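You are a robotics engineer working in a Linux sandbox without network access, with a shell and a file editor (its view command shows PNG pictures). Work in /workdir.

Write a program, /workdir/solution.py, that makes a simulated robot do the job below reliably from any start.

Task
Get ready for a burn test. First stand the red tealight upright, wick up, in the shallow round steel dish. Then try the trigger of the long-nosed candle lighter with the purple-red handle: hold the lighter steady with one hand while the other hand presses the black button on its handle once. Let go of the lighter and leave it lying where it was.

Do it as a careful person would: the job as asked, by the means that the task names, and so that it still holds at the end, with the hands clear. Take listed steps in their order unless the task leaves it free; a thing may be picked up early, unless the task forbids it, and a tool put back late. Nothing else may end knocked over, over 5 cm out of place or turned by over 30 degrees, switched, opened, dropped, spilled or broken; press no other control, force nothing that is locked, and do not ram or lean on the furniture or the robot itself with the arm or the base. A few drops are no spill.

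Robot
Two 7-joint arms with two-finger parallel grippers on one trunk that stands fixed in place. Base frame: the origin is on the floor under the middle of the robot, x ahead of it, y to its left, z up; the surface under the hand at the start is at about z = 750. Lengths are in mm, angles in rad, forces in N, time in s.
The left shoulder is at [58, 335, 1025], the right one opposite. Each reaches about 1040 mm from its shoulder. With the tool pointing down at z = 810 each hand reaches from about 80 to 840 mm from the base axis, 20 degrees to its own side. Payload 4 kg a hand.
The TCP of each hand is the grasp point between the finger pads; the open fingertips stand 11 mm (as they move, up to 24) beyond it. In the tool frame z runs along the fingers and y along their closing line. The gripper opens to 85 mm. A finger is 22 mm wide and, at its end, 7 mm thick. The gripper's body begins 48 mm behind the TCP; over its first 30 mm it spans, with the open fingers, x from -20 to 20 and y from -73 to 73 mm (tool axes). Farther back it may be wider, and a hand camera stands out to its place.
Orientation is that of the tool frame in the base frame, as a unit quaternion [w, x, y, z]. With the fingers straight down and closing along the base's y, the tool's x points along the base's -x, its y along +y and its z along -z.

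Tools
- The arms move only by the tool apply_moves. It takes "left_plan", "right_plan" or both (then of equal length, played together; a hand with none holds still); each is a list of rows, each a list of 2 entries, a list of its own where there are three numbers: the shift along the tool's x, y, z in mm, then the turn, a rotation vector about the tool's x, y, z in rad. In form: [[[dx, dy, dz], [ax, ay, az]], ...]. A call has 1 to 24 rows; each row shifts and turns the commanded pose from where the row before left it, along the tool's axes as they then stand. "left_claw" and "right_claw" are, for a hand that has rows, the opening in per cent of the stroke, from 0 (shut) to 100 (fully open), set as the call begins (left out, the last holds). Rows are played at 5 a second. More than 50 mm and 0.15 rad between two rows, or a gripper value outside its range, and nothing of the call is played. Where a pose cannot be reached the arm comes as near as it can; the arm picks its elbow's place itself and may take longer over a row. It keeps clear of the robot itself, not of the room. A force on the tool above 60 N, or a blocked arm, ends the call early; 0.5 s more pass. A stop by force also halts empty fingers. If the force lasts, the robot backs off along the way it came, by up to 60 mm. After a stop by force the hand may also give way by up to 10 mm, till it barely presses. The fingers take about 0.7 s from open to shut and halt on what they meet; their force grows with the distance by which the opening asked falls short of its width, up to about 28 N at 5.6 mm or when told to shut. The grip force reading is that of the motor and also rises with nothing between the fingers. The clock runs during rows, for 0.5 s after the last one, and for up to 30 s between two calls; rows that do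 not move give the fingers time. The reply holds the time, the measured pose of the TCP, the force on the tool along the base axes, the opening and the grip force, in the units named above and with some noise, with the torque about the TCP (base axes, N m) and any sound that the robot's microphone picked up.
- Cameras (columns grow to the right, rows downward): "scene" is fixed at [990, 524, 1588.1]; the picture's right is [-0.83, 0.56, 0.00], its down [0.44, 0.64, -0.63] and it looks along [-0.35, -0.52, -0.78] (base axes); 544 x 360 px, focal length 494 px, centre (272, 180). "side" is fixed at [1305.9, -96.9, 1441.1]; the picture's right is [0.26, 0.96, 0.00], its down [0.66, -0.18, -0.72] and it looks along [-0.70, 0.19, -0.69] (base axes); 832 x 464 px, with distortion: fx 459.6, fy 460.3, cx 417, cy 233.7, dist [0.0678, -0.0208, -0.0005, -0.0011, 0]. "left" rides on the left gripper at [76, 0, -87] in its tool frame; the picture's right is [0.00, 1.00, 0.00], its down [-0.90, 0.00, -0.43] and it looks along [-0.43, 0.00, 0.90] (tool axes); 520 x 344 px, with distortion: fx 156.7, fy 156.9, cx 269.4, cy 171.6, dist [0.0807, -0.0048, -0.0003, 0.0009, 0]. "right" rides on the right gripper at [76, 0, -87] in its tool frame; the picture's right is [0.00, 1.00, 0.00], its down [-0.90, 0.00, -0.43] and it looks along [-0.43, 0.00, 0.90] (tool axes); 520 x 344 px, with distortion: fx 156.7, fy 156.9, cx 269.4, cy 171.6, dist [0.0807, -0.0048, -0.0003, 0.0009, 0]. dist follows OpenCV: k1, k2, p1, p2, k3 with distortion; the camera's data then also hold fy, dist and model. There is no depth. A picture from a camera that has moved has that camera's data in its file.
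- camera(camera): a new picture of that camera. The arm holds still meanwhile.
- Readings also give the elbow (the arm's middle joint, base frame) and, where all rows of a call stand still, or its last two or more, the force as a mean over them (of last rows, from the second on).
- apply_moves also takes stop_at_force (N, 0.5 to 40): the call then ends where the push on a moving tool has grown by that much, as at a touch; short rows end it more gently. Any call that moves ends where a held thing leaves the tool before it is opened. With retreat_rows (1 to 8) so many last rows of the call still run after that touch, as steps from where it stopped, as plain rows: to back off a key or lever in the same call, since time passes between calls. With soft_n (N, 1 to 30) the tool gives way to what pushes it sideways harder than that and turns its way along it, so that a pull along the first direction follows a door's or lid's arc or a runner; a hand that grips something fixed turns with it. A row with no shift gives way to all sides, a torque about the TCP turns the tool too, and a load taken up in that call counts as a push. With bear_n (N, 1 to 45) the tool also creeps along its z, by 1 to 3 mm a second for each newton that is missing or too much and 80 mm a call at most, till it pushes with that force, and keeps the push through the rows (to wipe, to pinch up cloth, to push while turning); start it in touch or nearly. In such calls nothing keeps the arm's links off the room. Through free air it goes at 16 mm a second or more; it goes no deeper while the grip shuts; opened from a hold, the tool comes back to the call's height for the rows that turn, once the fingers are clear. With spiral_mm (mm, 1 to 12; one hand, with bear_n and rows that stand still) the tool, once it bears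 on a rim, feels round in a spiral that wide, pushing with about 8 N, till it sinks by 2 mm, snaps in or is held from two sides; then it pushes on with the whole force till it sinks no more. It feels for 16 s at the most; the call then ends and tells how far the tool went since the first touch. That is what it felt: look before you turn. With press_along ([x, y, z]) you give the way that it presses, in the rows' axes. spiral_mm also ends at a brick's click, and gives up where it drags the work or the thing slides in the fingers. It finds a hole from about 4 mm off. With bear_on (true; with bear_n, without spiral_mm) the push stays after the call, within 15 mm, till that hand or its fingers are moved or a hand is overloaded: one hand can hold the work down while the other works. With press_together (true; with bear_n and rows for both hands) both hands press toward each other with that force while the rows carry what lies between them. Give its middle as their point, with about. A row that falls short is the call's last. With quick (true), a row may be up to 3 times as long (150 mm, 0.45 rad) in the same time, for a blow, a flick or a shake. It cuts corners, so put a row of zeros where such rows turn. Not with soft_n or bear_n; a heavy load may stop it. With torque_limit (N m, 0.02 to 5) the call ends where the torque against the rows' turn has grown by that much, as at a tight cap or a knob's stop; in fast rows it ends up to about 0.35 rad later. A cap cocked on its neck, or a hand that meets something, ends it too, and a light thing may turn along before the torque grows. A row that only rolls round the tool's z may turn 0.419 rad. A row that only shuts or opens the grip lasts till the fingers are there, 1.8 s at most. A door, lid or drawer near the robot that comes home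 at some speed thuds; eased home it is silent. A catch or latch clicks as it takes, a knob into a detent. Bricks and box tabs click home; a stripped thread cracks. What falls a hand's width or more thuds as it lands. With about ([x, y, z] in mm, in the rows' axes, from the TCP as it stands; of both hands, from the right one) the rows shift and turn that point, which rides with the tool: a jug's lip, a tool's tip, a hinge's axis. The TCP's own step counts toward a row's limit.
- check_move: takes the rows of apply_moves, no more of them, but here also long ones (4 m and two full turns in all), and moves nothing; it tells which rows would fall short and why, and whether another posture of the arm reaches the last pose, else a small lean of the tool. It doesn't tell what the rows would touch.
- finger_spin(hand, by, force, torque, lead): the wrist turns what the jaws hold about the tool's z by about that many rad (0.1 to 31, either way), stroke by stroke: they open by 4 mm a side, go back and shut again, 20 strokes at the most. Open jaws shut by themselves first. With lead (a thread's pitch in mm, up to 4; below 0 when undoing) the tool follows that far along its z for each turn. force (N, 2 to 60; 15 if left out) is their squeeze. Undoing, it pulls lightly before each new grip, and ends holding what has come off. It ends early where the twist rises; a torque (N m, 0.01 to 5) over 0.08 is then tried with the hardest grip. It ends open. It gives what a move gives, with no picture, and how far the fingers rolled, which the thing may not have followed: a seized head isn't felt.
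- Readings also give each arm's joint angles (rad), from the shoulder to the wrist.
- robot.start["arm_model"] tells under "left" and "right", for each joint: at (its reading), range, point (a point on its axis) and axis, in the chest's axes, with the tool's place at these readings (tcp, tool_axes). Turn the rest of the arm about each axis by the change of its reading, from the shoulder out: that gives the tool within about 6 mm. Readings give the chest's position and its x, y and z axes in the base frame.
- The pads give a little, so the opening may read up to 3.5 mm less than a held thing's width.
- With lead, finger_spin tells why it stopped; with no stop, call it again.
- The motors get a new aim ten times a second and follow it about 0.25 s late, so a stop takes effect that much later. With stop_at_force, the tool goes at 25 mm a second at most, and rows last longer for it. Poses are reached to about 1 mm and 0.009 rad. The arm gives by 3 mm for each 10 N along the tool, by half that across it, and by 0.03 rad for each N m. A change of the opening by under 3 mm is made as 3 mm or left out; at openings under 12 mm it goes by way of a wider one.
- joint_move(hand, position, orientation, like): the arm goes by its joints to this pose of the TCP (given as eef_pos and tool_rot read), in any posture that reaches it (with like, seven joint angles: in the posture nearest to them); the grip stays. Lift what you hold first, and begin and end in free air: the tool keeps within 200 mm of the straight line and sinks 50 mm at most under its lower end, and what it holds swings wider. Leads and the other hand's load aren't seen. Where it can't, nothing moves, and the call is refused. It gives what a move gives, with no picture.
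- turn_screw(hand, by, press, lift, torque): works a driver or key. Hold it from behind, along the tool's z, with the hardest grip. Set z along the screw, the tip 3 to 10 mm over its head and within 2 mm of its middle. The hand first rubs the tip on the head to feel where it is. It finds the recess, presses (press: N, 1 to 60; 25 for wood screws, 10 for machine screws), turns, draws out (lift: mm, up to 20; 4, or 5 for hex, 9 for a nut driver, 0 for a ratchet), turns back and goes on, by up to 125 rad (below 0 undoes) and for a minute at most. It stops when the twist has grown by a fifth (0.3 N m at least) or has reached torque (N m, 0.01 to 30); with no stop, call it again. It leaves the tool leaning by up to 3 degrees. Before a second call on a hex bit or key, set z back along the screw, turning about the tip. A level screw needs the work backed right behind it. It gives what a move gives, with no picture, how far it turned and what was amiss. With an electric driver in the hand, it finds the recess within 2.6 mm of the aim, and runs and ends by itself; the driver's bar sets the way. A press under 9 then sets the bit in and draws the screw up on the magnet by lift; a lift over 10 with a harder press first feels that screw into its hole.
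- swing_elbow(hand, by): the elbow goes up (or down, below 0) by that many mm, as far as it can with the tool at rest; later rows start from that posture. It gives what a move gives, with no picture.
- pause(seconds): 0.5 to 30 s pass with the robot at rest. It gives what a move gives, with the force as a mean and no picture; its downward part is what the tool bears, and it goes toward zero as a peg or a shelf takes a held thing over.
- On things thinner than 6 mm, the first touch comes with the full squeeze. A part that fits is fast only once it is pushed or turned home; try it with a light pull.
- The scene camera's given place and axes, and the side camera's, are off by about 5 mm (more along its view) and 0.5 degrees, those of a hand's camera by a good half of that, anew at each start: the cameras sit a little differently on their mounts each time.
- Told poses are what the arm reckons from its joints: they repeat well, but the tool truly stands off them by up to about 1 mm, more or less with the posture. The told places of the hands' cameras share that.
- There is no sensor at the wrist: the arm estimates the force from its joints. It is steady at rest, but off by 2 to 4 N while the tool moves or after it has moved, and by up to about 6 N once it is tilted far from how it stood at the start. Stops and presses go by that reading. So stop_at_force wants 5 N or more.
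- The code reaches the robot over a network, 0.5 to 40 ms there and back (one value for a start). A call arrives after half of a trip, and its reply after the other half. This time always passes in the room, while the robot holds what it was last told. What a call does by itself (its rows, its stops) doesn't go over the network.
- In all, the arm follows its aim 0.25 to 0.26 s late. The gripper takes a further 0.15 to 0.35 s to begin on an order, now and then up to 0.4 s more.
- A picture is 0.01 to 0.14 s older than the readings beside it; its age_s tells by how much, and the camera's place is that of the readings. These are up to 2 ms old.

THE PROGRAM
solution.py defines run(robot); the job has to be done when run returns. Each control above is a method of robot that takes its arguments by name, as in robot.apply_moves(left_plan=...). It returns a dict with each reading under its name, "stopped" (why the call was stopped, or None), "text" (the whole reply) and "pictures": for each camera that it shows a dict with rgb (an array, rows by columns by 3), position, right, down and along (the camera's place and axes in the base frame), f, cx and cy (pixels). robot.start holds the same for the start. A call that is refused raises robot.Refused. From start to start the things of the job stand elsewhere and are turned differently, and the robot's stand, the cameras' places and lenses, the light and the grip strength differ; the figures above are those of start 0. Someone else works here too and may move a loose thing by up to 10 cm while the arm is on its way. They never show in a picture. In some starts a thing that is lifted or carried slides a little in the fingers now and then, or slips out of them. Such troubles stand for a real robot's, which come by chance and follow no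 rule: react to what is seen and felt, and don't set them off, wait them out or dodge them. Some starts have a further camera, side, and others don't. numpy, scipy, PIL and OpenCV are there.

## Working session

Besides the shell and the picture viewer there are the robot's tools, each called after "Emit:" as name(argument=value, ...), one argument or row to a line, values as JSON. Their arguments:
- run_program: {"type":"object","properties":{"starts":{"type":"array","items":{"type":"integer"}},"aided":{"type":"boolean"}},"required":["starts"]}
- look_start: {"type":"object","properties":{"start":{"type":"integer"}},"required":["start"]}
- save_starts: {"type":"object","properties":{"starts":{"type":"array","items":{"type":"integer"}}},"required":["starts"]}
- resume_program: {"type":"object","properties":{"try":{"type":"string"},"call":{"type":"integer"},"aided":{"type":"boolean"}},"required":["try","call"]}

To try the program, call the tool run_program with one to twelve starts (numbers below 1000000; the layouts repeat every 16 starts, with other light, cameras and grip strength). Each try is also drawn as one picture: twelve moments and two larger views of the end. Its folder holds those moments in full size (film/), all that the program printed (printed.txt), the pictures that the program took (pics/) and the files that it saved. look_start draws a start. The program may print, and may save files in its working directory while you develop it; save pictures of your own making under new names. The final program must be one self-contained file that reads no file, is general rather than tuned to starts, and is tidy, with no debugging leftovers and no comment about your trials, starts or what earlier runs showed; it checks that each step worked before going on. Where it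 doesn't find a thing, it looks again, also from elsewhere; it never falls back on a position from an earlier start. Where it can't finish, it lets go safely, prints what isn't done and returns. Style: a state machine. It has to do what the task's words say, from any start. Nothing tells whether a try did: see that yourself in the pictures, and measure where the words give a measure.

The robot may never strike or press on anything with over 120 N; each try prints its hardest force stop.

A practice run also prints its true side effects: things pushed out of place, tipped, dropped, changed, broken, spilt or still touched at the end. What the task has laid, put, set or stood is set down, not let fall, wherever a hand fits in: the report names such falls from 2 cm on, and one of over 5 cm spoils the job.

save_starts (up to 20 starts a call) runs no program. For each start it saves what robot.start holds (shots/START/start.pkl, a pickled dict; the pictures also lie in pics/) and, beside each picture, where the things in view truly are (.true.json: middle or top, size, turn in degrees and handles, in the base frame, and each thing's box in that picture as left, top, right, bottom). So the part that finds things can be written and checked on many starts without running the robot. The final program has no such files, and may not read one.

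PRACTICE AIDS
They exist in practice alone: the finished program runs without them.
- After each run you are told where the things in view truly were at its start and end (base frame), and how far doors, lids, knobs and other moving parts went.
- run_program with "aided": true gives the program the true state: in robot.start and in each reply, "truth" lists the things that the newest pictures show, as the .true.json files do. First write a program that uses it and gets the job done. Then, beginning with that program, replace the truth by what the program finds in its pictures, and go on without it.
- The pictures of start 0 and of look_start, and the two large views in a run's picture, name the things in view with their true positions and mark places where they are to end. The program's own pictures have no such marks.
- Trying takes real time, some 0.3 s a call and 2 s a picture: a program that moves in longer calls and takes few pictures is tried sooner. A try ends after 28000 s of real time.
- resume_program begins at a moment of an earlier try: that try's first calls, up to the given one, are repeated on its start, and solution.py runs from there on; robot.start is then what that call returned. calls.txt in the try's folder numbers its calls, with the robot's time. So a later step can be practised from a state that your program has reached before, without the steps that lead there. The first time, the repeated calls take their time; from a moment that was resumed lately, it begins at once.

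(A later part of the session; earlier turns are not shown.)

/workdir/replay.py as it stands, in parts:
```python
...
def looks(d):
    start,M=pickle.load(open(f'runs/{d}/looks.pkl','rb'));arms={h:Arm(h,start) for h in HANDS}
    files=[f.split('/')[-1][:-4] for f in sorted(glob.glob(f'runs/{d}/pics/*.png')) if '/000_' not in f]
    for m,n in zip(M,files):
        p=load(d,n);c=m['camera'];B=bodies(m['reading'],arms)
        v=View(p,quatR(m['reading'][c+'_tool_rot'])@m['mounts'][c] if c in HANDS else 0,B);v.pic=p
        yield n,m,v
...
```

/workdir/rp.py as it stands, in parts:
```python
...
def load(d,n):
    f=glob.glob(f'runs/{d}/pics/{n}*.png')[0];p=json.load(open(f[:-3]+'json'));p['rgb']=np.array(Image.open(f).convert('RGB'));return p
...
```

Emit:
run_program(
  starts=[4,9,11,12],
  aided=true,
)

```text
start 4: the program ran to its end; ended at 158 s after 69 calls; force stops 0; side effects: none; picture: runs/007_start4/film.png
truly, at the start (base frame, mm): tealight middle [863.0, 156.0, 757.0], turned 138.0 degrees; burn dish top [967.0, -97.0, 754.0], turned 161.0 degrees; candle lighter middle [660.0, -164.0, 763.0], turned -157.0 degrees; lighter button middle [675.0, -158.0, 779.0], slid to -0.0 (shut 0.0, open 3.0); second blank locking flap middle [903.0, -341.0, 753.0], turned to -0.0 degrees (shut 90.0, open 0.0); bottom blank locking flap middle [901.0, -345.0, 751.0], turned to -0.0 degrees (shut 90.0, open 0.0); third blank locking flap middle [905.0, -345.0, 755.0], turned to -0.0 degrees (shut 90.0, open 0.0); top blank locking flap middle [907.0, -343.0, 757.0], turned to -0.0 degrees (shut 90.0, open 0.0)
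truly, at the end (base frame, mm): tealight middle [968.0, -96.0, 761.0], turned 96.0 degrees; burn dish top [967.0, -96.0, 754.0], turned 160.0 degrees; candle lighter middle [660.0, -164.0, 763.0], turned -157.0 degrees; lighter button middle [675.0, -158.0, 779.0], slid to -0.0 (shut 0.0, open 3.0); open box left side flap middle [887.0, 346.0, 755.0], turned to 7.0 degrees (shut 90.0, open 0.0); bottom blank locking flap middle [901.0, -345.0, 751.0], turned to -0.0 degrees (shut 90.0, open 0.0); second blank locking flap middle [903.0, -341.0, 753.0], turned to -0.0 degrees (shut 90.0, open 0.0); third blank locking flap middle [905.0, -345.0, 755.0], turned to -0.0 degrees (shut 90.0, open 0.0); top blank locking flap middle [907.0, -343.0, 757.0], turned to -0.0 degrees (shut 90.0, open 0.0); open box left corner flap middle [918.0, 230.0, 786.0], turned to 2.0 degrees (shut 90.0, open 0.0)
truly, parts that move: lighter button slides from 0 (shut) to 3 (open) mm: -0 at the start, -0 to 3 on the way, -0 at the end; second blank locking flap turns from 90 (shut) to 0 (open) degrees: -0 at the start, -0 to -0 on the way, -0 at the end; bottom blank locking flap turns from 90 (shut) to 0 (open) degrees: -0 at the start, -0 to -0 on the way, -0 at the end; third blank locking flap turns from 90 (shut) to 0 (open) degrees: -0 at the start, -0 to -0 on the way, -0 at the end; top blank locking flap turns from 90 (shut) to 0 (open) degrees: -0 at the start, -0 to -0 on the way, -0 at the end; open box left side flap turns from 90 (shut) to 0 (open) degrees: 7 at the start, 7 to 7 on the way, 7 at the end; open box left corner flap turns from 90 (shut) to 0 (open) degrees: 2 at the start, 2 to 2 on the way, 2 at the end; third blank left front corner flap turns from 90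 (shut) to 0 (open) degrees: 0 at the start, 0 to 0 on the way, 0 at the end
Done.

start 9: the program ran to its end; ended at 187 s after 84 calls; force stops 0; side effects: none; picture: runs/007_start9/film.png
truly, at the start (base frame, mm): tealight middle [865.0, 247.0, 757.0], turned -47.0 degrees; burn dish top [794.0, -270.0, 754.0], turned 32.0 degrees; candle lighter middle [723.0, 96.0, 763.0], turned -66.0 degrees; lighter button middle [716.0, 111.0, 779.0], slid to -0.0 (shut 0.0, open 3.0)
truly, at the end (base frame, mm): tealight middle [792.0, -270.0, 761.0], turned -40.0 degrees; burn dish top [794.0, -270.0, 754.0], turned 32.0 degrees; candle lighter middle [723.0, 96.0, 763.0], turned -66.0 degrees; lighter button middle [716.0, 111.0, 779.0], slid to -0.0 (shut 0.0, open 3.0); steel test dish middle [794.0, -270.0, 757.0], turned 32.0 degrees
truly, parts that move: lighter button slides from 0 (shut) to 3 (open) mm: -0 at the start, -0 to 3 on the way, -0 at the end; open box left side flap turns from 90 (shut) to 0 (open) degrees: 7 at the start, 7 to 7 on the way, 7 at the end; open box left corner flap turns from 90 (shut) to 0 (open) degrees: 2 at the start, 2 to 2 on the way, 2 at the end; open box tuck flap turns from 90 (shut) to 0 (open) degrees: 14 at the start, 14 to 14 on the way, 14 at the end; open box lid turns from 90 (shut) to 0 (open) degrees: -0 at the start, -0 to -0 on the way, -0 at the end; open box back wall turns from 90 (shut) to 0 (open) degrees: 0 at the start, 0 to 0 on the way, 0 at the end; open box right corner flap turns from 90 (shut) to 0 (open) degrees: 42 at the start, 42 to 42 on the way, 42 at the end; second blank locking flap turns from 90 (shut) to 0 (open) degrees: -0 at the start, -0 to -0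 on the way, -0 at the end
GRIP_TEALIGHT: the tealight is not between the fingers
Done.

start 11: the program ran to its end; ended at 151 s after 69 calls; force stops 0; side effects: red light broken; picture: runs/007_start11/film.png
truly, at the start (base frame, mm): tealight middle [812.0, 187.0, 757.0], turned 0.0 degrees; burn dish top [867.0, -84.0, 754.0], turned 162.0 degrees; candle lighter middle [601.0, 139.0, 763.0], turned -98.0 degrees; lighter button middle [603.0, 156.0, 779.0], slid to -0.0 (shut 0.0, open 3.0); spent tealight cup middle [780.0, 119.0, 757.0], turned -90.0 degrees; open box left side flap middle [837.0, 346.0, 755.0], turned to 7.0 degrees (shut 90.0, open 0.0); open box left corner flap middle [868.0, 231.0, 786.0], turned to 2.0 degrees (shut 90.0, open 0.0); steel test dish middle [867.0, -84.0, 757.0], turned 162.0 degrees
truly, at the end (base frame, mm): tealight middle [864.0, -84.0, 761.0], turned -11.0 degrees; burn dish top [867.0, -84.0, 754.0], turned 162.0 degrees; candle lighter middle [601.0, 139.0, 763.0], turned -98.0 degrees; lighter button middle [603.0, 156.0, 779.0], slid to -0.0 (shut 0.0, open 3.0); open box left side flap middle [837.0, 346.0, 755.0], turned to 7.0 degrees (shut 90.0, open 0.0); third blank locking flap middle [855.0, -345.0, 755.0], turned to -0.0 degrees (shut 90.0, open 0.0); bottom blank locking flap middle [851.0, -345.0, 751.0], turned to -0.0 degrees (shut 90.0, open 0.0); second blank locking flap middle [853.0, -341.0, 753.0], turned to -0.0 degrees (shut 90.0, open 0.0); top blank locking flap middle [857.0, -343.0, 757.0], turned to -0.0 degrees (shut 90.0, open 0.0); open box left corner flap middle [868.0, 231.0, 786.0], turned to 2.0 degrees (shut 90.0, open 0.0); bottom blank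 rim fold middle [887.0, -344.0, 751.0], turned to -0.0 degrees (shut 90.0, open 0.0); second blank rim fold middle [889.0, -341.0, 753.0], turned to -0.0 degrees (shut 90.0, open 0.0); top blank rim fold middle [893.0, -343.0, 757.0], turned to -0.0 degrees (shut 90.0, open 0.0); spent tealight cup middle [780.0, 119.0, 757.0], turned -90.0 degrees
truly, parts that move: lighter button slides from 0 (shut) to 3 (open) mm: -0 at the start, -0 to 3 on the way, -0 at the end; open box left side flap turns from 90 (shut) to 0 (open) degrees: 7 at the start, 7 to 7 on the way, 7 at the end; open box left corner flap turns from 90 (shut) to 0 (open) degrees: 2 at the start, 2 to 2 on the way, 2 at the end; second blank locking flap turns from 90 (shut) to 0 (open) degrees: -0 at the start, -0 to -0 on the way, -0 at the end; top blank locking flap turns from 90 (shut) to 0 (open) degrees: -0 at the start, -0 to -0 on the way, -0 at the end; bottom blank locking flap turns from 90 (shut) to 0 (open) degrees: -0 at the start, -0 to -0 on the way, -0 at the end; third blank locking flap turns from 90 (shut) to 0 (open) degrees: -0 at the start, -0 to -0 on the way, -0 at the end; bottom blank rim fold turns from 90 (shut) to 0 (open) degrees: -0 at the start, -0 to -0 on the way, -0 at the end
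REACH_LIGHTER: the left hand has no clear way
Done.

start 12: the program ran to its end; ended at 237 s after 106 calls; force stops 0; side effects: none; picture: runs/007_start12/film.png
truly, at the start (base frame, mm): tealight middle [561.0, 101.0, 757.0], turned 47.0 degrees; burn dish top [773.0, -107.0, 754.0], turned 105.0 degrees; candle lighter middle [689.0, 209.0, 763.0], turned 110.0 degrees; lighter button middle [694.0, 193.0, 779.0], slid to -0.0 (shut 0.0, open 3.0); spent tealight cup middle [780.0, 178.0, 757.0], turned -90.0 degrees; open box left side flap middle [837.0, 396.0, 755.0], turned to 7.0 degrees (shut 90.0, open 0.0); open box left corner flap middle [868.0, 281.0, 786.0], turned to 2.0 degrees (shut 90.0, open 0.0); candle pack middle [916.0, 210.0, 760.0], turned 0.0 degrees; steel test dish middle [773.0, -107.0, 757.0], turned 105.0 degrees; candle pack middle [913.0, 129.0, 760.0], turned 2.0 degrees
truly, at the end (base frame, mm): tealight middle [774.0, -107.0, 761.0], turned 26.0 degrees; burn dish top [773.0, -107.0, 754.0], turned 105.0 degrees; candle lighter middle [688.0, 209.0, 763.0], turned 111.0 degrees; lighter button middle [694.0, 193.0, 779.0], slid to -0.0 (shut 0.0, open 3.0); open box left side flap middle [837.0, 396.0, 755.0], turned to 7.0 degrees (shut 90.0, open 0.0); spent tealight cup middle [780.0, 178.0, 757.0], turned -90.0 degrees; open box left corner flap middle [868.0, 281.0, 786.0], turned to 2.0 degrees (shut 90.0, open 0.0); third blank locking flap middle [855.0, -295.0, 755.0], turned to -0.0 degrees (shut 90.0, open 0.0); bottom blank locking flap middle [851.0, -295.0, 751.0], turned to -0.0 degrees (shut 90.0, open 0.0); top blank locking flap middle [857.0, -293.0, 757.0], turned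 to -0.0 degrees (shut 90.0, open 0.0); second blank locking flap middle [853.0, -291.0, 753.0], turned to -0.0 degrees (shut 90.0, open 0.0); bottom blank rim fold middle [887.0, -294.0, 751.0], turned to -0.0 degrees (shut 90.0, open 0.0); steel test dish middle [773.0, -107.0, 757.0], turned 105.0 degrees; second blank rim fold middle [889.0, -291.0, 753.0], turned to -0.0 degrees (shut 90.0, open 0.0); top blank rim fold middle [893.0, -293.0, 757.0], turned to -0.0 degrees (shut 90.0, open 0.0)
truly, parts that move: lighter button slides from 0 (shut) to 3 (open) mm: -0 at the start, -0 to 3 on the way, -0 at the end; open box left side flap turns from 90 (shut) to 0 (open) degrees: 7 at the start, 7 to 7 on the way, 7 at the end; open box left corner flap turns from 90 (shut) to 0 (open) degrees: 2 at the start, 2 to 2 on the way, 2 at the end; second blank locking flap turns from 90 (shut) to 0 (open) degrees: -0 at the start, -0 to -0 on the way, -0 at the end; top blank locking flap turns from 90 (shut) to 0 (open) degrees: -0 at the start, -0 to -0 on the way, -0 at the end; bottom blank locking flap turns from 90 (shut) to 0 (open) degrees: -0 at the start, -0 to -0 on the way, -0 at the end; third blank locking flap turns from 90 (shut) to 0 (open) degrees: -0 at the start, -0 to -0 on the way, -0 at the end; bottom blank rim fold turns from 90 (shut) to 0 (open) degrees: -0 at the start, -0 to -0 on the way, -0 at the end
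Done.
```

```bash
cd /workdir && sed -n '/^REACH_TEALIGHT/,/^GRIP_LIGHTER/p' runs/007_start11/log.txt | cut -c1-220; python3 - <<'EOF'
import pickle,glob
for d in sorted(glob.glob('/workdir/runs/00[67]_*')):
    s,M=pickle.load(open(d+'/looks.pkl','rb'))
    print(d[-11:],[(m['camera'][0],m['reading'][m['camera']+'_opening'],m['reading'][m['camera']+'_grasp_force']) for m in M if m['state'] in('carry_tealight','stand_tealight')])
print([k for k in M[-1]['truth']]);print(M[-1]['truth']['tealight'])
EOF
cat runs/007_start11/printed.txt; head -c 1500 runs/007_start11/calls.txt
```

```text
REACH_TEALIGHT
   mv 23.9 r 1 {'right_claw': 68.23529411764706} [559.6, -370.2, 1019.7] F [0.71, 2.35, 2.13] op 58.0 q [-0.53  0.19 -0.28  1.97 -0.6   0.5   1.03]   
   mv 28.7 r 20 {} [682.2, -255.4, 969.4] F [0.2, 1.6, 1.9] op 58.4 q [ 0.    0.5  -0.06  1.62 -0.26  0.5   0.47]   
   mv 33.2 r 20 {} [771.5, -60.5, 905.8] F [0.9, 1.7, 1.7] op 58.4 q [ 0.49  0.82  0.19  1.27 -0.15  0.44  0.05]   
   mv 37.7 r 20 {} [766.2, 169.7, 849.0] F [1.67, 1.87, 1.32] op 58.4 q [ 0.87  1.13  0.44  0.97 -0.17  0.33 -0.33]   
   cam right
  => GRIP_TEALIGHT 0.8s  T[-0.48  0.07] D[ 8. -5.] L[3.7  0.39] 0.4 ('right', array([0.36, 0.8 , 0.  , 0.  ]))  
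GRIP_TEALIGHT
   mv 42.3 r 20 {'stop_at_force': 8.0} [803.5, 183.8, 776.6] F [0.4, 2.47, 2.29] op 58.4 q [ 0.81  1.33  0.43  0.71 -0.18  0.38 -0.36]   
   cam right
   mv 43.4 r 3 {'stop_at_force': 8.0} [804.0, 184.7, 776.8] F [1.0, 1.86, 1.47] op 58.4 q [ 0.81  1.34  0.45  0.71 -0.18  0.38 -0.37]   
   mv 45.6 r 1 {'right_claw': 30.58823529411765} [803.9, 184.7, 777.1] F [0.98, 1.75, 1.55] op 34.4 q [ 0.81  1.34  0.44  0.71 -0.18  0.38 -0.37]   
  => CARRY_TEALIGHT 0.1s  T[-0.07  0.33] D[ 8. -5.] L[3.7  0.39] 0.4   
CARRY_TEALIGHT
   mv 50.9 r 23 {} [815.5, -91.6, 816.7] F [0.75, 2.59, 0.89] op 34.0 q [ 0.63  1.03  0.43  1.35 -0.18  0.07 -0.33]   
   cam right
  => STAND_TEALIGHT 0.3s  T[-12.07 279.33] D[-2.  1.] L[3.7  0.39] 0.4 ('right', array([0.04, 0.8 , 0.  , 0.  ]))  
STAND_TEALIGHT
   mv 52.6 r 6 {} [856.5, -83.5, 801.7] F [0.35, 1.79, 1.62] op 34.0 q [ 0.58  1.13  0.42  1.15 -0.18  0.15 -0.33]   
   cam right
   mv 56.6 r 17 {'stop_at_force': 6} [855.7, -83.7, 781.3] F [1.66, 1.32, 2.61] op 34.0 q [ 0.58  1.16  0.42  1.15 -0.19  0.12 -0.34]   
   mv 57.9 r 1 {'right_claw': 63.52941176470588} [855.8, -83.7, 780.0] F [1.62, 1.39, 2.05] op 53.6 q [ 0.58  1.16  0.41  1.15 -0.18  0.13 -0.33]   
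   mv 60.5 r 10 {} [812.5, -85.6, 852.1] F [1.56, 1.65, 2.38] op 53.6 q [ 0.64  0.97  0.44  1.34 -0.16  0.14 -0.32]   
  => CHECK_TEALIGHT 0.1s  T[1. 1.] D[-2.  1.] L[3.7  0.39] 0.4   
CHECK_TEALIGHT
   cam right
  => PARK 0.1s  T[-0.57  0.26] D[-2.  1.] L[3.7  0.39] 0.4   
PARK
   mv 66.6 r 24 {} [706.7, -310.0, 935.0] F [0.4, 1.9, 1.6] op 53.6 q [-0.06  0.56 -0.07  1.67 -0.15  0.31  0.18]   
   mv 71.9 r 24 {} [559.7, -369.6, 1018.3] F [0.79, 2.34, 1.14] op 53.6 q [-0.82  0.23 -0.62  1.97 -0.45  0.46  0.89]   
  => SURVEY 0.8s  T[-0.57  0.26] D[-2.  1.] L[3.7  0.39] 0.4   
SURVEY
   cam scene
   cam right
   cam left
   cam side
  => REACH_LIGHTER 0.6s  T[-0.36 -2.62] D[ 8. -5.] L[3.81 0.4 ] 0.4   
REACH_LIGHTER
   mv 74.4 l 1 {'left_claw': 56.470588235294116} [559.6, 370.3, 1020.3] F [0.99, 0.6, -2.55] op 48.4 q [-0.71  0.21 -0.49  1.97 -0.51  0.48  0.95]   
  !!  Setback('the left hand has no clear way')  T[-0.36 -2.62] D[ 8. -5.] L[3.81 0.4 ] 0.4
RECOVER
PARK
  => SURVEY 0.4s  T[-0.36 -2.62] D[ 8. -5.] L[3.81 0.4 ] 0.4   
  => SURVEY 0.4s  T[-0.36 -2.62] D[ 8. -5.] L[3.81 0.4 ] 0.4   
SURVEY
   cam scene
   cam right
   cam left
   cam side
  => REACH_LIGHTER 0.6s  T[-0.33 -2.59] D[ 8. -5.] L[3.8  0.45] 0.5   
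REACH_LIGHTER
   mv 82.1 l 23 {} [613.0, 306.7, 954.0] F [1.5, 0.5, -0.4] op 48.4 q [-0.36  0.54 -0.2   1.6  -0.53  0.86 -0.12]   
   mv 87.0 l 22 {} [620.0, 255.0, 863.2] F [0.63, 0.24, -0.75] op 48.4 q [-0.1   0.85  0.04  1.28 -0.55  1.2  -1.06]   
   cam left
  => GRIP_LIGHTER 1.3s  T[-0.33 -2.59] D[ 8. -5.] L[-0.23 -0.28] 0.2 ('left', array([  0.  ,   0.48,   3.14, -68.  ]))  None
GRIP_LIGHTER
/006_start1 [('r', 36.4, 38.0)]
006_start13 [('l', 36.5, 36.0)]
/006_start3 [('r', 36.3, 34.1)]
/006_start8 [('r', 37.2, 25.1)]
007_start11 [('r', 34.0, 32.4), ('r', 34.0, 32.3)]
007_start12 [('r', 36.4, 38.0), ('r', 36.4, 38.1)]
/007_start4 [('r', 36.8, 20.1), ('r', 36.8, 20.0)]
/007_start9 [('r', 36.4, 39.4), ('r', 36.4, 39.1)]
['tealight', 'burn dish', 'candle lighter', 'lighter button', 'open box left side flap', 'steel test dish', 'spent tealight cup', 'open box left corner flap', 'open box tuck flap', 'open box lid', 'candle pack', 'open box back wall', 'open cardboard box', 'open box right corner flap', 'second blank locking flap', 'top blank locking flap', 'third blank locking flap', 'bottom blank locking flap', 'bottom blank rim fold', 'top blank rim fold', 'bottom blank left front corner flap', 'third blank left front corner flap', 'second blank left front corner flap', 'top blank left front corner flap', 'bottom blank front wall', 'second blank rim fold', 'second blank front wall', 'third blank front wall', 'top blank front wall']
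{'name': 'tealight', 'centre': [792.0, -270.0, 761.0], 'size': [38.0, 38.0, 15.0], 'yaw': -40.0, 'tilt': 0, 'foot_top_z': [754.0, 769.0]}
REACH_LIGHTER: the left hand has no clear way
Done.
1 6.2 s apply_moves
2 11.1 s apply_moves
3 16.5 s apply_moves
4 21.6 s apply_moves
5 21.6 s camera
6 21.7 s camera
7 21.8 s camera
8 21.8 s camera
9 23.9 s apply_moves
10 28.7 s apply_moves
11 33.2 s apply_moves
12 37.7 s apply_moves
13 37.7 s camera
14 42.3 s apply_moves
15 42.3 s camera
16 43.4 s apply_moves
17 45.6 s apply_moves
18 50.9 s apply_moves
19 50.9 s camera
20 52.6 s apply_moves
21 52.6 s camera
22 56.6 s apply_moves
23 57.9 s apply_moves
24 60.5 s apply_moves
25 60.5 s camera
26 66.6 s apply_moves
27 71.9 s apply_moves
28 71.9 s camera
29 72.0 s camera
30 72.0 s camera
31 72.1 s camera
32 74.4 s apply_moves
33 75.2 s camera
34 75.2 s camera
35 75.3 s camera
36 75.3 s camera
37 82.1 s apply_moves
38 87.0 s apply_moves
39 87.0 s camera
40 91.6 s apply_moves
41 91.6 s camera
42 92.8 s apply_moves
43 94.2 s apply_moves
44 95.9 s apply_moves
45 100.1 s apply_moves
46 103.9 s apply_moves
47 107.7 s apply_moves
48 107.7 s camera
49 112.0 s apply_moves
50 113.1 s apply_moves
51 114.3 s apply_moves
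52 116.1 s apply_moves
53 117.2 s apply_moves
54 118.3 s apply_moves
55 119.5 s apply_moves
56 120.6 s apply_moves
57 121.7 s apply_moves
58 124.2 s apply_moves
59 126.3 s apply_moves
60 131.7 s apply_moves
61 136.8 s apply_moves
62 138.1 s apply_moves
63 140.6 s apply_moves
64 146.4 s apply_moves
65 151.3 s apply_moves
66 151.3 s camera
67 151.4 s camera
68 151.4 s camera
69 151.5 s camera
```

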